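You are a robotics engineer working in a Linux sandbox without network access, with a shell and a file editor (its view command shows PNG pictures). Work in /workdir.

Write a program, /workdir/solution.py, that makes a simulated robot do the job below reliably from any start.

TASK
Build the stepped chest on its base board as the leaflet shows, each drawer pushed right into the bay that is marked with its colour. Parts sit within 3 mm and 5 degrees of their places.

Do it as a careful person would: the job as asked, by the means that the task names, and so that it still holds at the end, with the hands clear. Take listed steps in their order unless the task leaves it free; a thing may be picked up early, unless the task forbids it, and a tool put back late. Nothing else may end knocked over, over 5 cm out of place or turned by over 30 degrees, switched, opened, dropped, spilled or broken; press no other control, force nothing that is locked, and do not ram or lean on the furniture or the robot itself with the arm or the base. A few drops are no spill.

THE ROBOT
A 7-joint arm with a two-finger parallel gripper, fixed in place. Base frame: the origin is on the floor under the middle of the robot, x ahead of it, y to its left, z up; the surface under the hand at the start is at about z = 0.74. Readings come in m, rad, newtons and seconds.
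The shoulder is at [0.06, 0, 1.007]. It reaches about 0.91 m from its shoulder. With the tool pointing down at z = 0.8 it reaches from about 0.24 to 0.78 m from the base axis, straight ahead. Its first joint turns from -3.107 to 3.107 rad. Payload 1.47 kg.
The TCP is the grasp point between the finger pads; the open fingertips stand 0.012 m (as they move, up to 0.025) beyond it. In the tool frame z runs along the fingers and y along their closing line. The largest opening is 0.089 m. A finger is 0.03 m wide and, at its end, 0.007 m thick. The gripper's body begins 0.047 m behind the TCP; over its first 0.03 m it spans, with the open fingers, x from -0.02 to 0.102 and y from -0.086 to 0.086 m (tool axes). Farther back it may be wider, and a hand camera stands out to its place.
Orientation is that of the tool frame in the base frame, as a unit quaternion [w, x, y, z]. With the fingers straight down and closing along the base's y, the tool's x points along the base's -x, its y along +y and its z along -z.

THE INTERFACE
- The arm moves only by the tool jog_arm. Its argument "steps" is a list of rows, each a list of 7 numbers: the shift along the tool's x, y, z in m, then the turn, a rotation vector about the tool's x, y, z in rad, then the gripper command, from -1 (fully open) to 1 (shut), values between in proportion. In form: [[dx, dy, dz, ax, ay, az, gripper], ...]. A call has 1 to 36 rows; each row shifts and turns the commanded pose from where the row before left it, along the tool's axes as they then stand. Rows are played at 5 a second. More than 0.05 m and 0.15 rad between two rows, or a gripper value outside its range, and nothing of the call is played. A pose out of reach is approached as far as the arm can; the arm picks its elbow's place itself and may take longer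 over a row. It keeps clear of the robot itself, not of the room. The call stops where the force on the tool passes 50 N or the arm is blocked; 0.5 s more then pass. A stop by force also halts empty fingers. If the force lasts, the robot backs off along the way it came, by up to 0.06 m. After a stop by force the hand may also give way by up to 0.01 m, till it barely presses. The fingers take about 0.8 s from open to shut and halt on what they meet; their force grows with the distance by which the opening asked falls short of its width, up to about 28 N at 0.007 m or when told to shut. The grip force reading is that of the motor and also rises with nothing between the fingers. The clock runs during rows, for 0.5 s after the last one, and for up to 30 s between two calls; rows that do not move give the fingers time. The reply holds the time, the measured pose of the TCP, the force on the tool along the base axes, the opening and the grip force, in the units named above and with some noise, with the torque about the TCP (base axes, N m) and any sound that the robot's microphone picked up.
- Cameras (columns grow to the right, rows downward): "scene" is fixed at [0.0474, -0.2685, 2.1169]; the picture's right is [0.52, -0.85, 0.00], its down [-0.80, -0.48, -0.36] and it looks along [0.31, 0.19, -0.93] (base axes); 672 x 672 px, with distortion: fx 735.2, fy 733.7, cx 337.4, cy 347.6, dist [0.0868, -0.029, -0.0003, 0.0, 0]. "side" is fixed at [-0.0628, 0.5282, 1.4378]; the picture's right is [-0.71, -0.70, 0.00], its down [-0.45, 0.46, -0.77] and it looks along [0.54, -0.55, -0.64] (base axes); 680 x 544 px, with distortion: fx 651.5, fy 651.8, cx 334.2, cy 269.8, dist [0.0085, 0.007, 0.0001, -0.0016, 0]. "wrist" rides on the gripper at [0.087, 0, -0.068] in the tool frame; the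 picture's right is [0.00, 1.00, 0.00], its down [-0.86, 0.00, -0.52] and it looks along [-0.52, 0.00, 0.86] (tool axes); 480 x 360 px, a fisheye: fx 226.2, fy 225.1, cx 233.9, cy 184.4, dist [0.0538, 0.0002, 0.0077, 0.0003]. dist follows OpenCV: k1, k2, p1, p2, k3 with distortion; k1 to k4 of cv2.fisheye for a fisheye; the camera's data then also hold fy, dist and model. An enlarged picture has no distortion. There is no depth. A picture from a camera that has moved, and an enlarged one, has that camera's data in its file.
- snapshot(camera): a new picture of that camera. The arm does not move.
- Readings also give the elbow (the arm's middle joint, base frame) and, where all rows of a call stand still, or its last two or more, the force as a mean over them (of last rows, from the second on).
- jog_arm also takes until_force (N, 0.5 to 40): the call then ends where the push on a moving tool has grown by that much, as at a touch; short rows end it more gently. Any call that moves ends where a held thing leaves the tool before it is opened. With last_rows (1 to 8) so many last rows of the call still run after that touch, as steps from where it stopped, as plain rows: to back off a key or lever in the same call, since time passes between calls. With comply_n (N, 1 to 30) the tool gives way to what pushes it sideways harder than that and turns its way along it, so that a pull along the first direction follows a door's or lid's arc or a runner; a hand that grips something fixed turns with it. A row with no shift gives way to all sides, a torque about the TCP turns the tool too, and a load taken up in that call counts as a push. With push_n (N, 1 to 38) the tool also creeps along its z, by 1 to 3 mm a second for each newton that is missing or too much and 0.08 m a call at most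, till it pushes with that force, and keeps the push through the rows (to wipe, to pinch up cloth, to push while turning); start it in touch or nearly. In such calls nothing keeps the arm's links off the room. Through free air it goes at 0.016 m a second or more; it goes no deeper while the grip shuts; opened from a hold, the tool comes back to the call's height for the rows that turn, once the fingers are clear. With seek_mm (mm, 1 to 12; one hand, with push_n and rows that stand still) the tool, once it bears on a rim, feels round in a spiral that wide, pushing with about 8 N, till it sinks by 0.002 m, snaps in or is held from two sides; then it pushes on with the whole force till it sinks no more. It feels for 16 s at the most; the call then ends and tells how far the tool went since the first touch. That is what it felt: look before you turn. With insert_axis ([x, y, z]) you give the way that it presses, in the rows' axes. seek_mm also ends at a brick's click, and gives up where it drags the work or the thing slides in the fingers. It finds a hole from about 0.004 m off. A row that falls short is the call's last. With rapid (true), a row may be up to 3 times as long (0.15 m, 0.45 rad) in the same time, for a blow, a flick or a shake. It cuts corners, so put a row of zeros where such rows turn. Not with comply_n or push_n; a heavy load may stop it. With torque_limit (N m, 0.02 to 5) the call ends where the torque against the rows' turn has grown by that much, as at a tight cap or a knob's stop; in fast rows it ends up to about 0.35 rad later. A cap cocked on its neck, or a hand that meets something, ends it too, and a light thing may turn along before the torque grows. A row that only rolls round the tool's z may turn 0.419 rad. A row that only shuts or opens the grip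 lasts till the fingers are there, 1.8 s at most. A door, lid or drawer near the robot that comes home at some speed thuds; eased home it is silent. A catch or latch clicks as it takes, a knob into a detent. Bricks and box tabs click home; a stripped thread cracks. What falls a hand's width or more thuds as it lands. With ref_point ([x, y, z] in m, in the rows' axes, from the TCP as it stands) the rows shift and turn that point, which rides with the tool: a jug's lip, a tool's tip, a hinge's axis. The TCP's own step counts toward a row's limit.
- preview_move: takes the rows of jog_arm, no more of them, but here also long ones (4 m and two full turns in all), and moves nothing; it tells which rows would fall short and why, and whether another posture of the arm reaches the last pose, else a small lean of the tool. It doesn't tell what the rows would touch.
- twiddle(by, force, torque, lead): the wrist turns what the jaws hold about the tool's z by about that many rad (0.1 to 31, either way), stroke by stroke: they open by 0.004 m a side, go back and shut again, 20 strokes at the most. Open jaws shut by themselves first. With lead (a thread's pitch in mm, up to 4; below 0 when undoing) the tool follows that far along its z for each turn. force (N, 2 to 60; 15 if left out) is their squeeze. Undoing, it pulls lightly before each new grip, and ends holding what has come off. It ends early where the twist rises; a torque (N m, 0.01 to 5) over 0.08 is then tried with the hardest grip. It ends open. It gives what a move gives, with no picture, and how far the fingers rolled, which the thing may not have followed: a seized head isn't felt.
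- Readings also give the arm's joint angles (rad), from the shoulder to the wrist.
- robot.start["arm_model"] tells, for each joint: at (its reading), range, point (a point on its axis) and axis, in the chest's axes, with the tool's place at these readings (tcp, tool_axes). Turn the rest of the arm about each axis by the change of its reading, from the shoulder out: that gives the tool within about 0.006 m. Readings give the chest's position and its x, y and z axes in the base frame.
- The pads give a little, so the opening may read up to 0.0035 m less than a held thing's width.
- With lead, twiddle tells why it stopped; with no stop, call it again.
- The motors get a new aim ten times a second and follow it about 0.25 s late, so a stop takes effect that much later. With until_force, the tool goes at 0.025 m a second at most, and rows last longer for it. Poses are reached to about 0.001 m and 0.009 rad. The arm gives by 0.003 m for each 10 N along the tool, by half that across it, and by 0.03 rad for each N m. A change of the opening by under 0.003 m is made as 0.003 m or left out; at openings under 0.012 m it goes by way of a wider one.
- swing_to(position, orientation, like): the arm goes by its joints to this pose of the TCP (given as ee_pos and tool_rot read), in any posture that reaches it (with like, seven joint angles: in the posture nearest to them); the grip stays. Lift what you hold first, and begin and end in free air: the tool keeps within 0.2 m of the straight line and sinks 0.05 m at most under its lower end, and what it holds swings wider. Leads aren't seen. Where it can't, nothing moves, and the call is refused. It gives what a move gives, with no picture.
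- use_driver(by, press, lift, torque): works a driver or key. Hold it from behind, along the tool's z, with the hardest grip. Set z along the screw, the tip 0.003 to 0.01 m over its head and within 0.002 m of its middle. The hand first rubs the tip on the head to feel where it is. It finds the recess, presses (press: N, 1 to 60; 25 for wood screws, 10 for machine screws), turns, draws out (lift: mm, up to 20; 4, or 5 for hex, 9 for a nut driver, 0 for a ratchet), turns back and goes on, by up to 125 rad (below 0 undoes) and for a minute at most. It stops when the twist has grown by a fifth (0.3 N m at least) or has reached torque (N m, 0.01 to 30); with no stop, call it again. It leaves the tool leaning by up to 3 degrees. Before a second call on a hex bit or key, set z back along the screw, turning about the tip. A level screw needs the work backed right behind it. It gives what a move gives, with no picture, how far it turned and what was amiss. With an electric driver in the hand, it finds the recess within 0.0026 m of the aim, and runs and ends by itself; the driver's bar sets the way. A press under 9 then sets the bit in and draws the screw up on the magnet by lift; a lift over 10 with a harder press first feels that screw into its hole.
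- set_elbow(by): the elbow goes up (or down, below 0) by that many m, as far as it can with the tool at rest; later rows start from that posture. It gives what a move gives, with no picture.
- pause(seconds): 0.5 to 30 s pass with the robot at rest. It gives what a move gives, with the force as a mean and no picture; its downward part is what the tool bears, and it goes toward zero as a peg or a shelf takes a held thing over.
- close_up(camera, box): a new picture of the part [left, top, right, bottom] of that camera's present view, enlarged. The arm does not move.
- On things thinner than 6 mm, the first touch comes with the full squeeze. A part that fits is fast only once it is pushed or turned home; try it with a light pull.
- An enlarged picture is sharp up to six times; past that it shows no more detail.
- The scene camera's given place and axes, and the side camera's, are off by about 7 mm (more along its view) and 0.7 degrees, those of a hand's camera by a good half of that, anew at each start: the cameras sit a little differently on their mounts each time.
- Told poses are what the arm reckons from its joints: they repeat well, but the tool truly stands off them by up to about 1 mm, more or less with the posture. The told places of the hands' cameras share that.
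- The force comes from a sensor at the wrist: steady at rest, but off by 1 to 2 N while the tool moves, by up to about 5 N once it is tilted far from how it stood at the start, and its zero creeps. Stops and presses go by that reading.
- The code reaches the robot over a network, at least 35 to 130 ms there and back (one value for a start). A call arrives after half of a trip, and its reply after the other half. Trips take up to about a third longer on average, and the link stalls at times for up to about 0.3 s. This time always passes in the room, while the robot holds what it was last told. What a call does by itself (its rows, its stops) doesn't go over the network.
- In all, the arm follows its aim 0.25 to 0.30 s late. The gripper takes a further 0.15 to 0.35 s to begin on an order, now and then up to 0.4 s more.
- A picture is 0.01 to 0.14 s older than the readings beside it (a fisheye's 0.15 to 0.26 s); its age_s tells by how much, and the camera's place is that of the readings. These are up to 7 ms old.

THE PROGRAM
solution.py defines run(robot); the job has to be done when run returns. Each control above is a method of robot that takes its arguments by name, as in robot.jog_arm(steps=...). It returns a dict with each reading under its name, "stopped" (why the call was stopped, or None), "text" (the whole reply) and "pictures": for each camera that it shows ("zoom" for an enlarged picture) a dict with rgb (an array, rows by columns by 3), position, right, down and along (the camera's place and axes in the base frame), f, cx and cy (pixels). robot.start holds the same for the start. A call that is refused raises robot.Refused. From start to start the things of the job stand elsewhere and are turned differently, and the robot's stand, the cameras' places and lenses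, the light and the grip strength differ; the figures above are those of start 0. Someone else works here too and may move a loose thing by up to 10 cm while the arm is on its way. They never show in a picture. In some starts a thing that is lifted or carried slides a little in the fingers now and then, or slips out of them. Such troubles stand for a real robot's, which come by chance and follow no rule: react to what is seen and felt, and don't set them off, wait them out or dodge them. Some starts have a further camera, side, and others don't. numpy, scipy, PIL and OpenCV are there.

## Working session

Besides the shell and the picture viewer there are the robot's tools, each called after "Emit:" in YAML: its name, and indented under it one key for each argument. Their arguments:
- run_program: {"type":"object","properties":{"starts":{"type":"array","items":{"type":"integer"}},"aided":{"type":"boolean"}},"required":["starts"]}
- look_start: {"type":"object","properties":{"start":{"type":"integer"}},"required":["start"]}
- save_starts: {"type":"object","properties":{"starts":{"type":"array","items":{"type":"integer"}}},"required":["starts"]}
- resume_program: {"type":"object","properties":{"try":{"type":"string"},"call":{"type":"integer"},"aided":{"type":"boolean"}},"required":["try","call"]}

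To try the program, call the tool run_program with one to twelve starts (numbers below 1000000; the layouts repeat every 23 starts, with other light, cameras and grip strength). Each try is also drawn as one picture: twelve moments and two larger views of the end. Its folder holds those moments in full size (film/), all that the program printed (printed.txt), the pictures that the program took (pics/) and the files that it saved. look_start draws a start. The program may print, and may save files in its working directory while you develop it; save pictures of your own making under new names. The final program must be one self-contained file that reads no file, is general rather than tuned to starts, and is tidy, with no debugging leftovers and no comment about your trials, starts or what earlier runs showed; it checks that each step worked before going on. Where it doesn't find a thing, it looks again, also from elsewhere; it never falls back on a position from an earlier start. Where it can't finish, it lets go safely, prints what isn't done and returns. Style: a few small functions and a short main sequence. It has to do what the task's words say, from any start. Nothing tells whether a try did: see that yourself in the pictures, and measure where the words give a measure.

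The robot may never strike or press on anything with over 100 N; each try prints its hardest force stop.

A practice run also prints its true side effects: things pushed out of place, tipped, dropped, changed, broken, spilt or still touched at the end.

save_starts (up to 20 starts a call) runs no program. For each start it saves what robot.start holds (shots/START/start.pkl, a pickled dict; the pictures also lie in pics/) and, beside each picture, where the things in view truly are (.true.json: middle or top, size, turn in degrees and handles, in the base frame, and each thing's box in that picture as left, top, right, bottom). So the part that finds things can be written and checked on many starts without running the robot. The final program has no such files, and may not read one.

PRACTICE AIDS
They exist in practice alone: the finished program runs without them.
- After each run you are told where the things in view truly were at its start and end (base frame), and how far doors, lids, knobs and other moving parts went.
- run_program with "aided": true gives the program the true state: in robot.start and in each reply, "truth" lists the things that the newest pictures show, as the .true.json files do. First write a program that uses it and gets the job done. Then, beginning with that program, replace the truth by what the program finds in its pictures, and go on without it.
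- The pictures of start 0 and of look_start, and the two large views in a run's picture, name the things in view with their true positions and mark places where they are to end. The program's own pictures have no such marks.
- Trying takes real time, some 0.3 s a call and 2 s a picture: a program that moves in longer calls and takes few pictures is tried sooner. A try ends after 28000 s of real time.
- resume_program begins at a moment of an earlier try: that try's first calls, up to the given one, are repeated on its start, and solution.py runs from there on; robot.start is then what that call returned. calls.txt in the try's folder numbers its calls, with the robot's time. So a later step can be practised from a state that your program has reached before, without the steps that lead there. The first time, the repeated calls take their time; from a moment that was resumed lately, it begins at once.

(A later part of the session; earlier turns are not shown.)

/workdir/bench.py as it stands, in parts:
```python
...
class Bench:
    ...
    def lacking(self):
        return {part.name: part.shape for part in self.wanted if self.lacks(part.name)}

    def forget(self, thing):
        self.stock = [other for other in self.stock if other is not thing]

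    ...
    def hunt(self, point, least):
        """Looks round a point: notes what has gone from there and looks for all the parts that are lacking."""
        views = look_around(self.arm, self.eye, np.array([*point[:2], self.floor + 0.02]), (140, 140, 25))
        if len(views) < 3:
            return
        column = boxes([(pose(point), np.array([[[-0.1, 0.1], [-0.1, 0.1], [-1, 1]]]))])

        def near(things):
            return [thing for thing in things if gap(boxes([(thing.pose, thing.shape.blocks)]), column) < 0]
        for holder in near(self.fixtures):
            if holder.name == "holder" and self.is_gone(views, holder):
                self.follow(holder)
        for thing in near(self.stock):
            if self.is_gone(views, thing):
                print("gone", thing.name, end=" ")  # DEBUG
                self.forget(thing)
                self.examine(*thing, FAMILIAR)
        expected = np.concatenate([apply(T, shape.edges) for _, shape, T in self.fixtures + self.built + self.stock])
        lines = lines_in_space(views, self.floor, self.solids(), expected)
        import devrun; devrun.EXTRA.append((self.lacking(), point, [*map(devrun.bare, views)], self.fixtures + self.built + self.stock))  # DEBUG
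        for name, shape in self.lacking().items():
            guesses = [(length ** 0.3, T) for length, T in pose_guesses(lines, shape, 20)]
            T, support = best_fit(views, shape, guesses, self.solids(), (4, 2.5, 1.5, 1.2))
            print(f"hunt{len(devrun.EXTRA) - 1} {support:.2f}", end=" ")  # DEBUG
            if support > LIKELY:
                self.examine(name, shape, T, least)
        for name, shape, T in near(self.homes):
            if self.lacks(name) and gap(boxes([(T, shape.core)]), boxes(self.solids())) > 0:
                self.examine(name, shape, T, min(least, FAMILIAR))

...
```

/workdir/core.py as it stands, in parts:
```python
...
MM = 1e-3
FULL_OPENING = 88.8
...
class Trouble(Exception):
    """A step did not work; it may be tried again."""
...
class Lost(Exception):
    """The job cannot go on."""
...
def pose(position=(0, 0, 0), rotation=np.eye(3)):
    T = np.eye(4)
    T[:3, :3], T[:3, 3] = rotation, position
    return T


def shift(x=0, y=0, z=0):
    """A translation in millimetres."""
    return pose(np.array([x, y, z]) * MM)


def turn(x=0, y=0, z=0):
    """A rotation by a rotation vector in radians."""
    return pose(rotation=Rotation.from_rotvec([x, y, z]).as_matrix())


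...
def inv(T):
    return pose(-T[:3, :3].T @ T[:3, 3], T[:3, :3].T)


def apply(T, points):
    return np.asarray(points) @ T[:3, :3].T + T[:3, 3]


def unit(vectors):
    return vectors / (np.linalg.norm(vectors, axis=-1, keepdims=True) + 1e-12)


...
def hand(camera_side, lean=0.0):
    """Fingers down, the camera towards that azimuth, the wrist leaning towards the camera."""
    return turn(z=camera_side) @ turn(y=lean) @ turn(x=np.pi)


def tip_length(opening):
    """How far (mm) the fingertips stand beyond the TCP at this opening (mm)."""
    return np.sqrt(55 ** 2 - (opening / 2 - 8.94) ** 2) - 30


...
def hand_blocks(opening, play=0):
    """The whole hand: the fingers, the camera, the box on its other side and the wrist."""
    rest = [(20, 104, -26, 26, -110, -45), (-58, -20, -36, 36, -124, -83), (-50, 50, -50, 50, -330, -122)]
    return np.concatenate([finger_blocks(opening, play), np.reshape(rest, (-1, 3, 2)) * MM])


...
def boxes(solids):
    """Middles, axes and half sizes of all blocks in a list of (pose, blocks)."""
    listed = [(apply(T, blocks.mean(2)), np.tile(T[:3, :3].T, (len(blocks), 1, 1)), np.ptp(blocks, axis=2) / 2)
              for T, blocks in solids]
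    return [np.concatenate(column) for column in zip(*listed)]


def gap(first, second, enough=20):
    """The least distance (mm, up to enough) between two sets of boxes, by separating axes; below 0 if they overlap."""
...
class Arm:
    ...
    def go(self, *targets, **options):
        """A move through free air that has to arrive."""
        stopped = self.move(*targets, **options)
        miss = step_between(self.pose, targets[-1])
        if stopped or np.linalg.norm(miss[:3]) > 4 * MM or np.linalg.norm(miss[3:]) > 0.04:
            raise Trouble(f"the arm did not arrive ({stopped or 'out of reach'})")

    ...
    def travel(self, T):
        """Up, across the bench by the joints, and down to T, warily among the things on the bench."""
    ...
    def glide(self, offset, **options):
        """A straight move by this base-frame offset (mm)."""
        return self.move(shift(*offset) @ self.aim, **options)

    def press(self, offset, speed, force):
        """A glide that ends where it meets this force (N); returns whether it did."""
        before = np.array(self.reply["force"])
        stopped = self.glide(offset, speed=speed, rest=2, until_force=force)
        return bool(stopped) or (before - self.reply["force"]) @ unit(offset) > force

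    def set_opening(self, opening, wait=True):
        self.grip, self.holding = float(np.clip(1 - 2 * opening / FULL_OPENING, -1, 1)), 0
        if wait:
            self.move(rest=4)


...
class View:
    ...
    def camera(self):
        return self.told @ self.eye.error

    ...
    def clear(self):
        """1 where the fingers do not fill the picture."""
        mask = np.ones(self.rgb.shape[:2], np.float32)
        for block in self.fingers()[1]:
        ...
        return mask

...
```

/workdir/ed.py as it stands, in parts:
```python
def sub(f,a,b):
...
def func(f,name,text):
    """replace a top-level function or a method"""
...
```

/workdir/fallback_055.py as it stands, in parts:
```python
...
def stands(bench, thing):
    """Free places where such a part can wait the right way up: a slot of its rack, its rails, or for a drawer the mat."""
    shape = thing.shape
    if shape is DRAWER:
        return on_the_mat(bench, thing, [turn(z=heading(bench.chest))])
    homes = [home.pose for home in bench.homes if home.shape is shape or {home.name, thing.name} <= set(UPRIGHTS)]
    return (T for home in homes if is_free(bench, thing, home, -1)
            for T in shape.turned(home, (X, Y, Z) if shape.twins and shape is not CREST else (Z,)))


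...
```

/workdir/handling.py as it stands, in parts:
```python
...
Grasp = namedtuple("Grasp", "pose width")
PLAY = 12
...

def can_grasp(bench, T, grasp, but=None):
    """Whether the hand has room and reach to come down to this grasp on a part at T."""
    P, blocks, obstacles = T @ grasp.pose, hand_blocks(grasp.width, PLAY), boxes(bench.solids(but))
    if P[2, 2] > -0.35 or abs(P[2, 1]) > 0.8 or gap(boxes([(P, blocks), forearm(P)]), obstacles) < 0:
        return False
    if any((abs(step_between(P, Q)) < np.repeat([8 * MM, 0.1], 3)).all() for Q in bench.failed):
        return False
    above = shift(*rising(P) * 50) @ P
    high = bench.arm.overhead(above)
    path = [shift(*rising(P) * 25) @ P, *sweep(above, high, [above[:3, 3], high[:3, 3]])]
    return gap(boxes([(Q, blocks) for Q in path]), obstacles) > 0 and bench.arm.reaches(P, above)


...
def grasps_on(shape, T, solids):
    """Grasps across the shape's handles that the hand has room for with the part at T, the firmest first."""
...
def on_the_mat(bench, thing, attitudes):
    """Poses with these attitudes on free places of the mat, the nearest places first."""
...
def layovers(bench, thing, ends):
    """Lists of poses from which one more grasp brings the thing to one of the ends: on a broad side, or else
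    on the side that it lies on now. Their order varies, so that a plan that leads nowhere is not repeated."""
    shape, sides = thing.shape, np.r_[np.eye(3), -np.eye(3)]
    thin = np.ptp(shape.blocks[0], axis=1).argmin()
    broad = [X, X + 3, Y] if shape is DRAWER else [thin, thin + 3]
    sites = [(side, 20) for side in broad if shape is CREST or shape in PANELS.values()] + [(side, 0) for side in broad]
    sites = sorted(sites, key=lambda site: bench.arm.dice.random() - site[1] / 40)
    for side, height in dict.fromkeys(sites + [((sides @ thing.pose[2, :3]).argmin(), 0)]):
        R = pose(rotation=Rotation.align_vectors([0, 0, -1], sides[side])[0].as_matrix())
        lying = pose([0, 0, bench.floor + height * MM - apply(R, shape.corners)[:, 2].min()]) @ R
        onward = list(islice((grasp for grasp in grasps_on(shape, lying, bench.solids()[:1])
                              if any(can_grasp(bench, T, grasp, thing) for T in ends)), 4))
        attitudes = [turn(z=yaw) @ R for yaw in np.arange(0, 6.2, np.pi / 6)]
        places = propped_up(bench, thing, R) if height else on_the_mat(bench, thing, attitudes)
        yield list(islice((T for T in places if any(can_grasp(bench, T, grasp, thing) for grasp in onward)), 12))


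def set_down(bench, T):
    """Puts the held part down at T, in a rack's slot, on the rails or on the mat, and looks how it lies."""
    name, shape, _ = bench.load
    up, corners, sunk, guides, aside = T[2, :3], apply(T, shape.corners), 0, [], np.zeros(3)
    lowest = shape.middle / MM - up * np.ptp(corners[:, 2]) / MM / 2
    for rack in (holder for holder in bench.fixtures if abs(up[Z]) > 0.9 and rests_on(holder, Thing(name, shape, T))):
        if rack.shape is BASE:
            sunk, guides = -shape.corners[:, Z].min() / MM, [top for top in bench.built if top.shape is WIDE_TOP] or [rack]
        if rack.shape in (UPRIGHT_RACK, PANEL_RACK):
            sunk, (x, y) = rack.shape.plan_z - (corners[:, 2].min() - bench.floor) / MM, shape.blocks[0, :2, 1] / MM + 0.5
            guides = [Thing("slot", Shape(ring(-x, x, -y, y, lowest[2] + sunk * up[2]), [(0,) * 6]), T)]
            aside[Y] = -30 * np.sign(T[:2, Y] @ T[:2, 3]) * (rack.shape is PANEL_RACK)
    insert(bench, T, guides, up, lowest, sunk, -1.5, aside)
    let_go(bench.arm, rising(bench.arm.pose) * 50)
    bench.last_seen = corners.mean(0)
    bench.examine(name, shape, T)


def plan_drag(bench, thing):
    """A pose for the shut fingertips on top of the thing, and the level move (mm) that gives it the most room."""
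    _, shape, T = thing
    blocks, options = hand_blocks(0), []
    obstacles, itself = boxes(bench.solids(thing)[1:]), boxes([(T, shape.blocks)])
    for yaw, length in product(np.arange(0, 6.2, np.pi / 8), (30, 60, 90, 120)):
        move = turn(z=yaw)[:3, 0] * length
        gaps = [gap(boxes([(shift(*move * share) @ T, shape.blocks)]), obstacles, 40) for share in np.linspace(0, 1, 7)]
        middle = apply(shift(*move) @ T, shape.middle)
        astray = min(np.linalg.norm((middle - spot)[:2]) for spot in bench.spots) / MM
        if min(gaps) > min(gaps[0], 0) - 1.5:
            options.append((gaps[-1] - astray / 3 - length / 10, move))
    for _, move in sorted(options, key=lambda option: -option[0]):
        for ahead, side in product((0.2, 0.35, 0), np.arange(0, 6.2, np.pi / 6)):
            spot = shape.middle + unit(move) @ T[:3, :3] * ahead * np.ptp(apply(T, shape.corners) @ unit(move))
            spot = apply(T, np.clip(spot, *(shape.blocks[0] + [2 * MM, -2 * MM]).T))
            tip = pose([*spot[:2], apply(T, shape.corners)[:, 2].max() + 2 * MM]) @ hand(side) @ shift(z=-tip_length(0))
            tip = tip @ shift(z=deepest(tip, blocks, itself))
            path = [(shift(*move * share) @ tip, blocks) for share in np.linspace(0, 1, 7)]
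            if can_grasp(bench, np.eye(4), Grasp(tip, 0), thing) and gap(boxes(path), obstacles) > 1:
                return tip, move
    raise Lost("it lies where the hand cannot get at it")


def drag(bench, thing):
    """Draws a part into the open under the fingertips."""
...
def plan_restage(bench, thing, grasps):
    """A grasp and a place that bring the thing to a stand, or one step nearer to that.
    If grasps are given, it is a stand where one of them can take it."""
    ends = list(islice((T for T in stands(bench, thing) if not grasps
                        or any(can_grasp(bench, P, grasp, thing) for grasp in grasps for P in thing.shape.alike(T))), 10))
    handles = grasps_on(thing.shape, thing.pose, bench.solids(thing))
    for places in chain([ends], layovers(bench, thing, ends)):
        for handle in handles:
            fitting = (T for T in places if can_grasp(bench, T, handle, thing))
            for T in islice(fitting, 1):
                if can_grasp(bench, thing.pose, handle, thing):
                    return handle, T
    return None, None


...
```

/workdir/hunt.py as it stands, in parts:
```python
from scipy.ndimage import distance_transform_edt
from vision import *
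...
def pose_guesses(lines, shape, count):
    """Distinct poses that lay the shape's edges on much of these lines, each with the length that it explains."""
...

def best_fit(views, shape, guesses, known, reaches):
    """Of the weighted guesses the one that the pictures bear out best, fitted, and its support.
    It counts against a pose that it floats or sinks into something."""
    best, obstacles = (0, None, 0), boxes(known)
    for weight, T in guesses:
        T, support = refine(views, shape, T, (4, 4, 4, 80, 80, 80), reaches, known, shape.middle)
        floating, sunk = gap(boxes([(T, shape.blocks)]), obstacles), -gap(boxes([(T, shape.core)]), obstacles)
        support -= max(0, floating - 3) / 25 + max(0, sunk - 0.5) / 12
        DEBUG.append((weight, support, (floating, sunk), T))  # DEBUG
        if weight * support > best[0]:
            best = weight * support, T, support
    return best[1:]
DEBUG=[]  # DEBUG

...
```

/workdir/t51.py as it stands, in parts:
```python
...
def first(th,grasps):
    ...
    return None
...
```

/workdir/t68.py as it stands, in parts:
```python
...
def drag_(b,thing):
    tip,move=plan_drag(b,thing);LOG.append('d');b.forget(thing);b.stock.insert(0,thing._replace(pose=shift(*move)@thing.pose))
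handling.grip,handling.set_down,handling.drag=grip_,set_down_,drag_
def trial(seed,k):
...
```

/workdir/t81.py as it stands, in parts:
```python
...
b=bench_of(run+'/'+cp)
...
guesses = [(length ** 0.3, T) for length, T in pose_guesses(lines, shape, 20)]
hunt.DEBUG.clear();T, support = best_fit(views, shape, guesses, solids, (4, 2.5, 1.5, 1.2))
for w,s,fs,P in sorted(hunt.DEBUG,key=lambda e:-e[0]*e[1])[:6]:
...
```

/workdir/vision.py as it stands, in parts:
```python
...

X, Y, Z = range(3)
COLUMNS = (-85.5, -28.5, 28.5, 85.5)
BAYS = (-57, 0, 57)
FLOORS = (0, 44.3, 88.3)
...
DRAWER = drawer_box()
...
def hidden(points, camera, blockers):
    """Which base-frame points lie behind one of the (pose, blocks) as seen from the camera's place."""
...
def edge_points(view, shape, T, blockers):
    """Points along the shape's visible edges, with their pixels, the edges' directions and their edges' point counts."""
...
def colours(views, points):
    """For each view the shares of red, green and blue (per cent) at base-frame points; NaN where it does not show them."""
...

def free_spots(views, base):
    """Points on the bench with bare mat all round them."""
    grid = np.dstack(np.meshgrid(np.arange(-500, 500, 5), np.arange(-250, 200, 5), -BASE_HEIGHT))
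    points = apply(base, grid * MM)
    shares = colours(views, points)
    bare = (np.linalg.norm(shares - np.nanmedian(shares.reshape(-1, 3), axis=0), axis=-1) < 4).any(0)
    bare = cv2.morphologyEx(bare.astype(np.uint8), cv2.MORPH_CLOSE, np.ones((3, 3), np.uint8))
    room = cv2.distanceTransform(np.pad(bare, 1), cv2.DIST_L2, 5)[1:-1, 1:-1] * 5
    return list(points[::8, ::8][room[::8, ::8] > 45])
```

View /tmp/m.png

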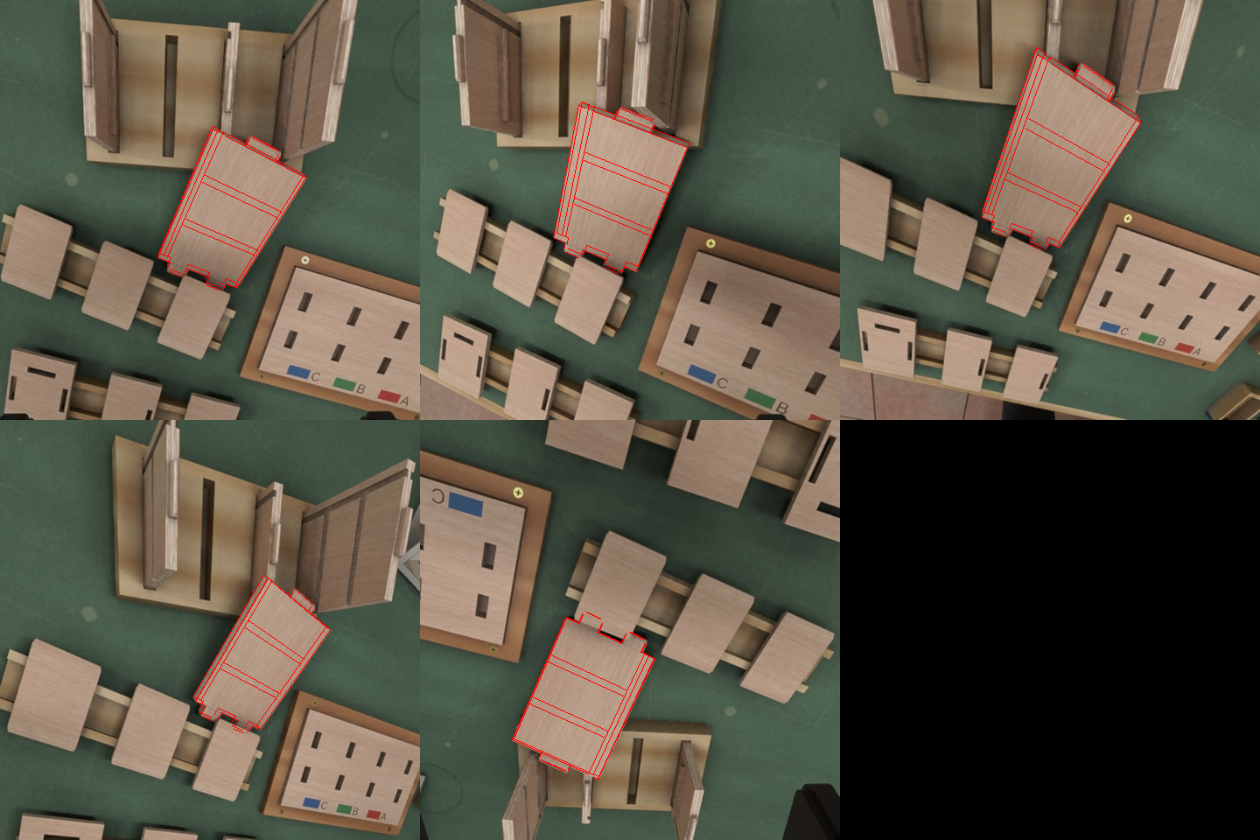

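```bash
cd /workdir && mkdir -p old3 && cp core.py vision.py hunt.py bench.py handling.py skills.py old3/ && cat > e1.py <<'EOF'
from ed import *
func('handling.py','plan_drag','''def shoves(bench, thing):
    """Level moves (mm) for a thing that keep off the chest, those first that jostle least and give it the most room."""
    _, shape, T = thing
    solids, options = bench.solids(thing), []
    chest = boxes(solids[1:2] + [(part.pose, part.shape.blocks) for part in bench.built])
    for yaw, length in product(np.arange(0, 6.2, np.pi / 8), (25, 50, 80, 110)):
        move = turn(z=yaw)[:3, 0] * length
        path = [boxes([(shift(*move * share) @ T, shape.blocks)]) for share in np.linspace(0, 1, length // 6)]
        to_chest, to_all = ([gap(one, others, 40) for one in path] for others in (chest, boxes(solids[1:])))
        middle = apply(shift(*move) @ T, shape.middle)
        astray = min(np.linalg.norm((middle - spot)[:2]) for spot in bench.spots) / MM
        if min(to_chest) > min(to_chest[0], 2) - 1:
            options.append((to_all[-1] - astray / 3 - length / 10 + 8 * min(0, min(to_all) - min(to_all[0], 0)), move))
    return [move for _, move in sorted(options, key=lambda option: -option[0])]


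def plan_shove(bench, thing):
    """A pose for the shut fingertips beside the thing, and the level move (mm) that they make from there."""
    _, shape, T = thing
    blocks, middle, top = hand_blocks(0), apply(T, shape.middle), apply(T, shape.corners)[:, 2].max()
    obstacles, itself = boxes(bench.solids(thing)[1:]), boxes([(T, shape.blocks)])
    for move in shoves(bench, thing):
        way, heights = unit(move), np.arange(bench.floor + 1.5 * MM, top - MM, 8 * MM)
        for height, side in product(heights[:8], np.arctan2(way[1], way[0]) + np.pi / 4 * np.array([0, 4, 2, 6, 1, 3, 5, 7])):
            tip = pose([*middle[:2], height]) @ hand(side) @ shift(z=-tip_length(0))
            gaps = [gap(boxes([(shift(*-way * back) @ tip, blocks[1:])]), itself) for back in range(0, 120, 6)]
            if min(gaps) < -1.5 and gaps[-1] > 3:
                tip = shift(*-way * 6 * (np.nonzero(np.less(gaps, 3))[0][-1] + 1)) @ tip
                path = [(shift(*(move + way * 6) * share) @ tip, blocks) for share in np.linspace(0, 1, 9)]
                if gap(boxes(path), obstacles) > 3 and can_grasp(bench, np.eye(4), Grasp(tip, 0), play=0):
                    return tip, move + way * 6
    raise Lost("it lies where the hand cannot get at it")
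''')
func('handling.py','drag','''def shove(bench, thing):
    """Pushes a part gently into the open; fingertips that end near the mat feel for it first."""
    arm, (tip, move) = bench.arm, plan_shove(bench, thing)
    print("\\n  shove", move.round(), f"h{(tip[2, 3] - bench.floor) / MM - tip_length(0):.0f}", end=" ")  # DEBUG
    bench.forget(thing)
    bench.failed.append(tip)
    arm.set_opening(0, wait=False)
    arm.travel(shift(z=25) @ tip)
    arm.move(tip, speed=5, until_force=3)
    if tip[2, 3] - bench.floor < (tip_length(0) + 2) * MM and arm.press((0, 0, -4), 1, 2):
        arm.glide((0, 0, 1.5))
    arm.press(move, 4, 5)
    print("left", ((shift(*move) @ tip - arm.pose)[:3, 3] / MM).round(), end=" ")  # DEBUG
    bench.last_seen = arm.pose[:3, 3] + unit(move) * 40 * MM
    arm.move(shift(*unit(move) * -4) @ arm.aim, shift(*unit(move) * -4 + [0, 0, 30]) @ arm.aim, speed=10, until_force=8)
    arm.set_opening(FULL_OPENING, wait=False)
''')
sub('handling.py','def can_grasp(bench, T, grasp, but=None):','def can_grasp(bench, T, grasp, but=None, play=PLAY):')
sub('handling.py','P, blocks, obstacles = T @ grasp.pose, hand_blocks(grasp.width, PLAY),','P, blocks, obstacles = T @ grasp.pose, hand_blocks(grasp.width, play),')
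sub('handling.py','''        drag(bench, thing)
        raise Trouble("it had to be drawn into the open")
''','''        return shove(bench, thing)
''')
sub('handling.py','''def set_down(bench, T):''','''def topplings(bench, thing):
    """Poses on the open mat, much as the thing lies now, but so aslant that a flat part falls over when it is let go."""
    thin, now = np.ptp(thing.shape.blocks[0], axis=1).argmin(), pose(rotation=thing.pose[:3, :3])
    tilted = (turn(*tilt) @ now for tilt in ((0, 0), (0.5, 0), (-0.5, 0), (0, 0.5), (0, -0.5)))
    aslant = [R for R in tilted if abs(R[2, thin]) > 0.33 or thing.shape is DRAWER][:2]
    return list(islice(on_the_mat(bench, thing, [turn(z=yaw) @ R for R in aslant for yaw in (0, 1.5, -1.5, 3)]), 40))


def set_down(bench, T):''')
sub('handling.py','for places in chain([ends], layovers(bench, thing, ends)):','for places in chain([ends], layovers(bench, thing, ends), [topplings(bench, thing)]):')
sub('handling.py','''    handles = grasps_on(thing.shape, thing.pose, bench.solids(thing))
''','''    handles = grasps_on(thing.shape, thing.pose, bench.solids(thing))
    handy = cache(lambda k: can_grasp(bench, thing.pose, handles[k], thing))
''') if 0 else None
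# hunt: resting guesses and visibility
sub('hunt.py','''def best_fit(views''','''def odd_patches(views, point, floor, known):
    """Where something unknown covers the mat near the point: frames with x along each patch, and its length (mm)."""
    steps = np.arange(-150, 151, 2) * MM
    grid = np.dstack(np.broadcast_arrays(point[0] + steps, point[1] + steps[:, None], floor + 3 * MM))
    shares = colours(views, grid)
    for share, view in zip(shares, views):
        share[hidden(grid.reshape(-1, 3), view.camera[:3, 3], known).reshape(grid.shape[:2])] = np.nan
    odd = ~is_bare(shares) & (np.isfinite(shares[..., 0]).sum(0) > 1)
    odd = cv2.morphologyEx(odd.astype(np.uint8), cv2.MORPH_OPEN, np.ones((2, 2), np.uint8))
    outlines = cv2.findContours(odd, cv2.RETR_EXTERNAL, cv2.CHAIN_APPROX_SIMPLE)[0]
    for outline in sorted(outlines, key=cv2.contourArea, reverse=True)[:3]:
        middle, size, angle = cv2.minAreaRect(outline)
        frame = pose([*grid[0, 0, :2] + (np.array(middle) - 0.5) * 2 * MM, floor])
        yield frame @ turn(z=np.radians(angle + 90 * (size[1] > size[0]))), 2 * max(size)


def resting(shape, side):
    """The shape with that side (0 to 5) down, its middle over the origin and its longer way along x."""
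    R = pose(rotation=Rotation.align_vectors([0, 0, -1], SIDES[side])[0].as_matrix())
    R = turn(z=np.pi / 2 * np.ptp(apply(R, shape.corners), axis=0)[:2].argmax()) @ R
    return pose(-np.r_[apply(R, shape.middle)[:2], apply(R, shape.corners)[:, 2].min()]) @ R


def resting_guesses(patches, shape):
    """Poses that rest the shape on one of its sides on a patch of about its length."""
    for (frame, length), side, yaw in product(patches, range(6), (0, np.pi)):
        if abs(np.ptp(apply(resting(shape, side), shape.corners)[:, 0]) / MM - length) < 30:
            yield 0.5, frame @ turn(z=yaw) @ resting(shape, side)


def best_fit(views''')
sub('hunt.py','''    It counts against a pose that it floats or sinks into something."""''','''    It counts against a pose that it floats, sinks into something or is mostly hidden."""''')
sub('hunt.py','''        DEBUG.append((weight''','''        if weight * support > best[0]:
            shown, whole = (sum(len(edge_points(view, shape, T, solids)[0]) for view in views) for solids in (known, []))
            support -= 1.5 * max(0, 0.35 - shown / max(whole, 1))
        DEBUG.append((weight''')
sub('hunt.py','from scipy.ndimage','from itertools import product\nfrom scipy.ndimage')
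sub('vision.py','X, Y, Z = range(3)\n','X, Y, Z = range(3)\nSIDES = np.r_[np.eye(3), -np.eye(3)]\n')
sub('vision.py','''    shares = colours(views, points)
    bare = (np.linalg.norm(shares - np.nanmedian(shares.reshape(-1, 3), axis=0), axis=-1) < 4).any(0)
    bare = cv2.morphologyEx(bare.astype(np.uint8), cv2.MORPH_CLOSE, np.ones((3, 3), np.uint8))
''','''    bare = cv2.morphologyEx(is_bare(colours(views, points)).astype(np.uint8), cv2.MORPH_CLOSE, np.ones((3, 3), np.uint8))
''')
sub('vision.py','''def free_spots(views, base):''','''def is_bare(shares):
    """Where some view shows the prevailing colour, which is the mat's."""
    return (np.linalg.norm(shares - np.nanmedian(shares.reshape(-1, 3), axis=0), axis=-1) < 4).any(0)


def free_spots(views, base):''')
sub('bench.py','''        for name, shape in self.lacking().items():
            guesses = [(length ** 0.3, T) for length, T in pose_guesses(lines, shape, 20)]
''','''        patches = list(odd_patches(views, point, self.floor, self.solids()))
        for name, shape in self.lacking().items():
            guesses = [(length ** 0.3, T) for length, T in pose_guesses(lines, shape, 20)]
            guesses += resting_guesses(patches, shape)
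''')
sub('handling.py','''    shape, sides = thing.shape, np.r_[np.eye(3), -np.eye(3)]
''','''    shape = thing.shape
''')
sub('handling.py','''[((sides @ thing.pose[2, :3]).argmin(), 0)]):
        R = pose(rotation=Rotation.align_vectors([0, 0, -1], sides[side])[0].as_matrix())
        lying = pose([0, 0, bench.floor + height * MM - apply(R, shape.corners)[:, 2].min()]) @ R
''','''[((SIDES @ thing.pose[2, :3]).argmin(), 0)]):
        lying = pose([0, 0, bench.floor + height * MM]) @ resting(shape, side)
        R = pose(rotation=Rotation.align_vectors([0, 0, -1], SIDES[side])[0].as_matrix())
''')
sub('t68.py',"tip,move=plan_drag(b,thing)","tip,move=plan_shove(b,thing)")
sub('t68.py',"handling.set_down,handling.drag=","handling.set_down,handling.shove=")
sub('t81.py',"hunt.DEBUG.clear()","t=time.process_time();patches=list(odd_patches(views,pt,b.floor,solids));rg=list(resting_guesses(patches,shape));guesses+=rg;print([((apply(inv(b.chest),f[:3,3])[:2]*1e3).round(),round(l)) for f,l in patches],len(rg),time.process_time()-t)\nhunt.DEBUG.clear()")
EOF
python3 e1.py; grep -n "import" build.py | head; OMP_NUM_THREADS=1 python3 t81.py 058_start40 cp19 13 19
```

```text
2:import re
6:        if l.endswith('# DEBUG') or re.match(r'from \w+ import \*',l): continue
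7:        (head if re.match(r'(from|import) |"""Builds',l) else body).append(l)
116 lines
[(array([  8., 119.]), 56)] 12 1.3282144320000002
0.50 0.93 [ -0.9 -11.6] [  9. 118.  -3.] [0. 0. 1.] [36, 36, 36, 34, 40] 32.6
0.50 0.93 [ -0.6 -11.9] [  9. 118.  -3.] [ 0. -0.  1.] [36, 36, 36, 34, 40] 33.5
0.50 0.79 [ -1.6 -10.6] [  9. 117.  -4.] [-0.  0. -1.] [34, 34, 33, 30, 37] 20.7
0.50 0.75 [ -1.7 -10.4] [  9. 117.  -4.] [ 0. -0. -1.] [35, 34, 33, 29, 36] 20.6
0.39 0.83 [-11.3  -0. ] [-58.  33. 122.] [-0.   0.3 -1. ] [25, 17, 15, 20, 18] 6.8
0.38 0.82 [-12.6   0.7] [20.  3. 78.] [ 0.   0.5 -0.9] [8, 12, 8, 6, 16] 2.2
```

```bash
cd /workdir && wc -l core.py vision.py hunt.py bench.py handling.py skills.py && cat mk.sh && cat core.py
```

```text
   380 core.py
   392 vision.py
   183 hunt.py
   254 bench.py
   445 handling.py
   266 skills.py
  1920 total
#!/bin/bash
# mk.sh RESUME UNTIL DROP
sed -e "s|^RESUME=.*|RESUME=$1|" -e "s|^UNTIL=.*|UNTIL=${2:-20}|" -e "s|^DROP=.*|DROP=${3:-{\}}|" /workdir/dev_main.py > /workdir/solution.py; grep -E '^(RESUME|UNTIL|DROP)' /workdir/solution.py | tr '\n' ' '
"""Builds the stepped chest with the hand camera: find, grip, measure in the hand, fit, check."""
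from contextlib import suppress
import cv2
import numpy as np
from scipy.optimize import least_squares
from scipy.spatial.transform import Rotation

MM = 1e-3
FULL_OPENING = 88.8
SHOULDER = np.array([0.06, 0, 1.007])


class Trouble(Exception):
    """A step did not work; it may be tried again."""


class Restaged(Exception):
    """A part has been put down elsewhere on purpose; the step begins anew."""


class Lost(Exception):
    """The job cannot go on."""


# ---------------------------------------------------------------- poses

def pose(position=(0, 0, 0), rotation=np.eye(3)):
    T = np.eye(4)
    T[:3, :3], T[:3, 3] = rotation, position
    return T


def shift(x=0, y=0, z=0):
    """A translation in millimetres."""
    return pose(np.array([x, y, z]) * MM)


def turn(x=0, y=0, z=0):
    """A rotation by a rotation vector in radians."""
    return pose(rotation=Rotation.from_rotvec([x, y, z]).as_matrix())


def step_pose(step):
    return pose(step[:3]) @ turn(*step[3:6])


def step_between(A, B):
    """Shift and rotation vector that lead from A to B, in A's axes."""
    D = inv(A) @ B
    return np.r_[D[:3, 3], Rotation.from_matrix(D[:3, :3]).as_rotvec()]


def inv(T):
    return pose(-T[:3, :3].T @ T[:3, 3], T[:3, :3].T)


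def apply(T, points):
    return np.asarray(points) @ T[:3, :3].T + T[:3, 3]


def unit(vectors):
    return vectors / (np.linalg.norm(vectors, axis=-1, keepdims=True) + 1e-12)


def wrapped(angle):
    return (angle + np.pi) % (2 * np.pi) - np.pi


def heading(T, axis=0):
    return np.arctan2(T[1, axis], T[0, axis])


def hand(camera_side, lean=0.0):
    """Fingers down, the camera towards that azimuth, the wrist leaning towards the camera."""
    return turn(z=camera_side) @ turn(y=lean) @ turn(x=np.pi)


def tip_length(opening):
    """How far (mm) the fingertips stand beyond the TCP at this opening (mm)."""
    return np.sqrt(55 ** 2 - (opening / 2 - 8.94) ** 2) - 30


def finger_blocks(opening, play=0):
    """The fingers, their links and the gripper's body in the tool frame, from this opening to play mm wider."""
    tip, inner, outer = tip_length(opening), opening / 2 + 0.6, min(opening + play, FULL_OPENING) / 2
    blocks = [(-23, 23, -56, 56, -150, -46)]
    for side in (-1, 1):
        blocks += [(-15, 15, *sorted([side * inner, side * (outer + 8)]), tip - 43, tip),
                   (-9, 9, *sorted([side * inner, side * (outer + 13)]), tip - 43, tip - 7),
                   (-15, 15, *sorted([side * inner, side * (outer + 42)]), -70, tip - 43)]
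    return np.array(blocks).reshape(-1, 3, 2) * MM


def hand_blocks(opening, play=0):
    """The whole hand: the fingers, the camera, the box on its other side and the wrist."""
    rest = [(20, 104, -26, 26, -110, -45), (-58, -20, -36, 36, -124, -83), (-50, 50, -50, 50, -330, -122)]
    return np.concatenate([finger_blocks(opening, play), np.reshape(rest, (-1, 3, 2)) * MM])


def forearm(T):
    """The room that the wrist and the forearm may take up with the tool at T, as a pose and blocks."""
    wrist = apply(T, [0, 0, -0.247])
    run = SHOULDER - wrist
    frame = pose(wrist) @ turn(z=np.arctan2(run[1], run[0])) @ turn(y=-np.arcsin(unit(run)[2]))
    return frame, np.array([[(-0.07, np.linalg.norm(run)), (-0.09, 0.09), (-0.085, 0.085)]])


def box_corners(bounds):
    return np.array(np.meshgrid(*bounds)).reshape(3, -1).T


def boxes(solids):
    """Middles, axes and half sizes of all blocks in a list of (pose, blocks)."""
    listed = [(apply(T, blocks.mean(2)), np.tile(T[:3, :3].T, (len(blocks), 1, 1)), np.ptp(blocks, axis=2) / 2)
              for T, blocks in solids]
    return [np.concatenate(column) for column in zip(*listed)]


def gap(first, second, enough=20):
    """The least distance (mm, up to enough) between two sets of boxes, by separating axes; below 0 if they overlap."""
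    (middle_a, axes_a, half_a), (middle_b, axes_b, half_b) = first, second
    span = (half_a[:, None] @ abs(axes_a)) + (half_b[:, None] @ abs(axes_b))[:, 0]
    i, j = np.nonzero((abs(middle_a[:, None] - middle_b) - span < enough * MM).all(-1))
    a, b = axes_a[i], axes_b[j]
    crossed = np.cross(a[:, :, None], b[:, None]).reshape(-1, 9, 3) + 1e-7
    axes = np.concatenate([a, b, unit(crossed)], 1)
    reach = abs(axes @ a.swapaxes(1, 2)) @ half_a[i, :, None] + abs(axes @ b.swapaxes(1, 2)) @ half_b[j, :, None]
    apart = (abs(axes @ (middle_a[i] - middle_b[j])[..., None]) - reach).max(1)
    return apart.min(initial=enough * MM) / MM


def sweep(A, B, corners, extra_turns=0):
    """Poses about 20 mm apart along straight lines through the corners, turning from A's attitude to B's on the way."""
    swing = wrapped(heading(B, 1) - heading(A, 1)) + 2 * np.pi * extra_turns
    tilt = step_between(turn(z=swing) @ A, B)[3:]
    along = np.r_[0, np.cumsum(np.linalg.norm(np.diff(corners, axis=0), axis=1) + 1e-6)]
    count = int(max(along[-1] / (20 * MM), abs(swing) / 0.15, np.linalg.norm(tilt) / 0.15)) + 1
    for share in np.arange(count + 1) / count:
        position = [np.interp(share * along[-1], along, values) for values in np.transpose(corners)]
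        yield pose(position) @ turn(z=share * swing) @ pose(rotation=A[:3, :3]) @ turn(*share * tilt)


# ---------------------------------------------------------------- the arm

class Arm:
    """Motion in base-frame poses on top of the robot's relative rows."""

    def __init__(self, robot):
        self.robot = robot
        self.model = robot.start["arm_model"]
        self.grip, self.holding = -1.0, 0
        self.dice = np.random.default_rng(0)
        self.read(robot.start, moved_freely=False)

    def read(self, reply, moved_freely=True):
        self.reply = reply
        w, x, y, z = reply["tool_rot"]
        self.pose = pose(reply["ee_pos"], Rotation.from_quat([x, y, z, w]).as_matrix())
        self.opening = reply["grip_width"] / MM
        if moved_freely:
            lag = step_between(self.pose, self.aim)
            moved_freely = np.linalg.norm(lag[:3]) < 1.5 * MM and np.linalg.norm(lag[3:]) < 0.015
        if not moved_freely:
            self.aim = self.pose
        if self.holding and ("left the tool" in str(reply["stopped"]) or self.opening < self.holding - 3):
            self.holding = 0
            raise Trouble("it slipped out of the fingers")

    def forward(self, joints):
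        m, T = self.model, np.eye(4)
        turns = Rotation.from_rotvec(np.array(m["axis"]) * (joints - m["at"])[:, None]).as_matrix()
        for R, point in zip(turns, np.array(m["point"])):
            T = T @ pose(point - R @ point, R)
        return pose(self.reply["chest position"]) @ T @ pose(m["tcp"], np.array(m["tool_axes"]).T)

    def posture(self, T):
        """Joint angles for T that keep clear of the joints' ends, or None if out of reach."""
        def cost(q):
            miss = step_between(self.forward(q), T)
            ends = np.maximum(0, [abs(q[6]) - 2.4, q[3] - 2.65, 0.7 - q[3], abs(q[1]) - 1.3])
            return np.r_[miss[:3] * 300, miss[3:] * 100, 2 * ends, 0.1 * q[2], 0.1 * q[4]]
        azimuth = np.arctan2(T[1, 3], T[0, 3] - SHOULDER[0])
        roll = wrapped(azimuth - heading(T))
        low, high = np.array(self.model["range"]).T
        low[2], high[2] = -1.8, 1.8
        best = None
        for side in {np.sign(roll) or 1, 1, -1} if abs(roll) > 2.3 else (0,):
            wrist = 2.4 * side if side else roll
            seed = [azimuth - 0.7 * side, 0.2, 0.7 * side, 1.8, 0, 1.2, wrist]
            fit = least_squares(cost, seed, bounds=(low, high), max_nfev=40, ftol=1e-3)
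            if best is None or fit.cost < best.cost:
                best = fit
        reached = np.linalg.norm(best.fun[:6]) < 0.3 and 0.62 < best.x[3] < 3
        return best.x if reached else None

    def reaches(self, *poses):
        return all(self.posture(T) is not None for T in poses)

    def rows(self, targets, speed):
        """Rows along straight lines through the targets, speed mm to a row at most."""
        rows, at = [], self.aim
        for target in targets:
            start, step = at, step_between(at, target)
            count = int(max(np.linalg.norm(step[:3]) / MM / speed, np.linalg.norm(step[3:]) / 0.12)) + 1
            for k in range(1, count + 1):
                following = start @ step_pose(step * k / count)
                rows.append([*map(float, step_between(at, following)), self.grip])
                at = following
        return rows

    def move(self, *targets, speed=30, rest=1, **options):
        """Goes through the targets; returns why it stopped early, or None."""
        rows = self.rows(targets, speed) + [[0] * 6 + [self.grip]] * rest
        for first in range(0, len(rows), 36):
            for row in rows[first:first + 36]:
                self.aim = self.aim @ step_pose(row)
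            reply = self.robot.jog_arm(steps=rows[first:first + 36], **options)
            self.read(reply, moved_freely=not reply["stopped"])
            if reply["stopped"]:
                return reply["stopped"]
        return None

    def go(self, *targets, **options):
        """A move through free air that has to arrive."""
        stopped = self.move(*targets, **options)
        miss = step_between(self.pose, targets[-1])
        if stopped or np.linalg.norm(miss[:3]) > 4 * MM or np.linalg.norm(miss[3:]) > 0.04:
            raise Trouble(f"the arm did not arrive ({stopped or 'out of reach'})")

    def overhead(self, T):
        """The pose above T, clear of the bench and well within reach; above a low pose the hand hangs straight."""
        spoke = (T[:3, 3] - SHOULDER)[:2]
        spoke *= np.clip(np.linalg.norm(spoke), 0.33, 0.55) / np.linalg.norm(spoke)
        attitude = T if T[2, 3] > 1.02 else hand(heading(T, 1) + np.pi / 2)
        return pose([*SHOULDER[:2] + spoke, max(T[2, 3], 1.07)], attitude[:3, :3])

    def travel(self, T):
        """Up, across the bench by the joints, and down to T, warily among the things on the bench."""
        like, above = self.posture(T), self.overhead(T)
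        if like is None:
            raise Trouble("a place is out of reach")
        if self.pose[2, 3] < 1.06:
            self.move(shift(z=25) @ self.aim, self.overhead(self.pose), rest=0)
        if self.pose[2, 3] < 1.02:
            self.go(self.overhead(self.pose) @ turn(z=-0.3 * self.reply["joint angles"][6]), rest=2)
        if not self.swing(above, like):
            middle = pose([0.5, 0, 1.12]) @ hand(0)
            plain = self.posture(middle)
            if not (self.swing(middle, plain) and (self.swing(above, like) or self.swing(above, plain))):
                raise Trouble("the arm found no way there")
        if T[2, 3] < 0.92:
            self.go(above @ step_pose(step_between(above, T) * (above[2, 3] - 0.92) / (above[2, 3] - T[2, 3])), rest=0)
            self.go(T, rest=2, until_force=12)
        else:
            self.go(T, rest=2)

    def swing(self, T, like):
        x, y, z, w = Rotation.from_matrix(T[:3, :3]).as_quat()
        try:
            reply = self.robot.swing_to(position=T[:3, 3].tolist(), orientation=[w, x, y, z], like=like.tolist())
        except self.robot.Refused:
            return False
        self.read(reply, moved_freely=False)
        return True

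    def can_follow(self, path):
        """Whether the arm gets through these poses from its present posture."""
        path = [self.aim, *path[:-1:len(path) // 30 + 1], path[-1]]
        rows = [[*map(float, step_between(A, B)), self.grip] for A, B in zip(path, path[1:])]
        try:
            text = self.robot.preview_move(steps=rows)["text"]
        except self.robot.Refused as refusal:
            text = f"fall short {refusal}"
        return "fall short" not in text

    def settle(self, T, point, axis):
        """Brings a point of the tool to its place under T, finely so across the axis, unless it touches on the way.
        The arm moves in small steps, so a slight turn about the point gives it other places to reach."""
        if self.move(T, speed=5, rest=2, until_force=4):
            return
        for attempt in range(14):
            miss, twist = apply(T, point) - apply(self.pose, point), step_between(self.pose, T)[3:]
            miss, slack = miss - axis * (miss @ axis), 1 + attempt / 10
            if np.linalg.norm(twist) < 0.008 * slack:
                if np.linalg.norm(miss) < 0.35 * MM * slack:
                    return
                twist = (twist + self.dice.uniform(-0.004, 0.004, 3)) * (attempt % 3 == 2)
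            self.go(pose(miss) @ self.aim @ pose(point) @ turn(*twist) @ pose(-point), rest=2)

    def glide(self, offset, **options):
        """A straight move by this base-frame offset (mm)."""
        return self.move(shift(*offset) @ self.aim, **options)

    def press(self, offset, speed, force):
        """A glide that ends where it meets this force (N); returns whether it did."""
        before = np.array(self.reply["force"])
        stopped = self.glide(offset, speed=speed, rest=2, until_force=force)
        return bool(stopped) or (before - self.reply["force"]) @ unit(offset) > force

    def set_opening(self, opening, wait=True):
        self.grip, self.holding = float(np.clip(1 - 2 * opening / FULL_OPENING, -1, 1)), 0
        if wait:
            self.move(rest=4)


# ---------------------------------------------------------------- the hand camera

def camera_pose(picture):
    return pose(picture["position"], np.array([picture["right"], picture["down"], picture["along"]]).T)


class View:
    """An enlarged picture with the tool's pose at that moment."""

    def __init__(self, picture, eye):
        self.rgb, self.eye, self.opening = picture["rgb"], eye, eye.arm.opening
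        self.f, self.centre = picture["f"], np.array([picture["cx"], picture["cy"]])
        self.told = camera_pose(picture)
        self.smooth = cv2.GaussianBlur(np.sqrt(self.rgb.astype(np.float32)), (0, 0), 0.7)

    @property
    def camera(self):
        return self.told @ self.eye.error

    @property
    def tool(self):
        return self.told @ inv(self.eye.mount)

    def pixels(self, points, camera=None):
        local = apply(inv(self.camera if camera is None else camera), points)
        return local[..., :2] / np.maximum(local[..., 2:], 1e-3) * self.f + self.centre

    def fingers(self):
        return self.tool, finger_blocks(self.opening) + np.array([-1.4, 1.4]) * MM

    def clear(self):
        """1 where the fingers do not fill the picture."""
        mask = np.ones(self.rgb.shape[:2], np.float32)
        for block in self.fingers()[1]:
            corners = self.pixels(apply(self.tool, box_corners(block)))
            cv2.fillConvexPoly(mask, cv2.convexHull(np.clip(corners, -5000, 5000).astype(np.int32)), 0)
        return mask

    def inside(self, pixels, margin=4):
        return ((pixels > margin) & (pixels < np.array(self.rgb.shape[1::-1]) - 1 - margin)).all(-1)


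def sample(image, pixels):
    flat = pixels.reshape(len(pixels), -1, 2).astype(np.float32)
    values = cv2.remap(image, flat, None, cv2.INTER_LINEAR, borderMode=cv2.BORDER_REPLICATE)
    return values.reshape(pixels.shape[:-1] + image.shape[2:])


class Eye:
    """The hand camera: its told place on the tool as a mean of all readings, and that place's error once it is measured."""

    def __init__(self, arm):
        self.arm, self.lens = arm, arm.robot.start["pictures"]["wrist"]
        self.mount, self.readings = inv(arm.pose) @ camera_pose(self.lens), 1
        self.error = np.eye(4)

    def look(self, points, margin=6):
        """An enlarged picture of these base-frame points."""
        local = apply(inv(self.arm.pose @ self.mount @ self.error), points)
        radius = np.hypot(local[:, 0], local[:, 1]) + 1e-9
        angle = np.arctan2(radius, local[:, 2])
        angle *= 1 + sum(k * angle ** (2 * n + 2) for n, k in enumerate(self.lens["dist"]))
        pixels = local[:, :2] * (angle / radius)[:, None] * self.lens["f"] + [self.lens["cx"], self.lens["cy"]]
        size = np.array(self.lens["rgb"].shape[1::-1])
        low = np.clip(pixels.min(0) - margin, [40, 0], size - [80, 40])
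        high = np.clip(pixels.max(0) + margin, low + 40, size - [40, 0])
        reply = self.arm.robot.close_up(camera="wrist", box=[*map(float, low), *map(float, high)])
        view, self.readings = View(reply["pictures"]["zoom"], self), self.readings + 1
        self.mount = self.mount @ step_pose(step_between(self.arm.pose @ self.mount, view.told) / self.readings)
        return view

    def viewpoint(self, point, distance, orientation, angle=0.0):
        """The tool pose from which the point lies that far off, at that angle from the fingers' direction."""
        sight = np.array([-np.sin(angle), 0, np.cos(angle)]) * distance
        return pose(point) @ orientation @ pose(-sight - self.mount[:3, 3])
```

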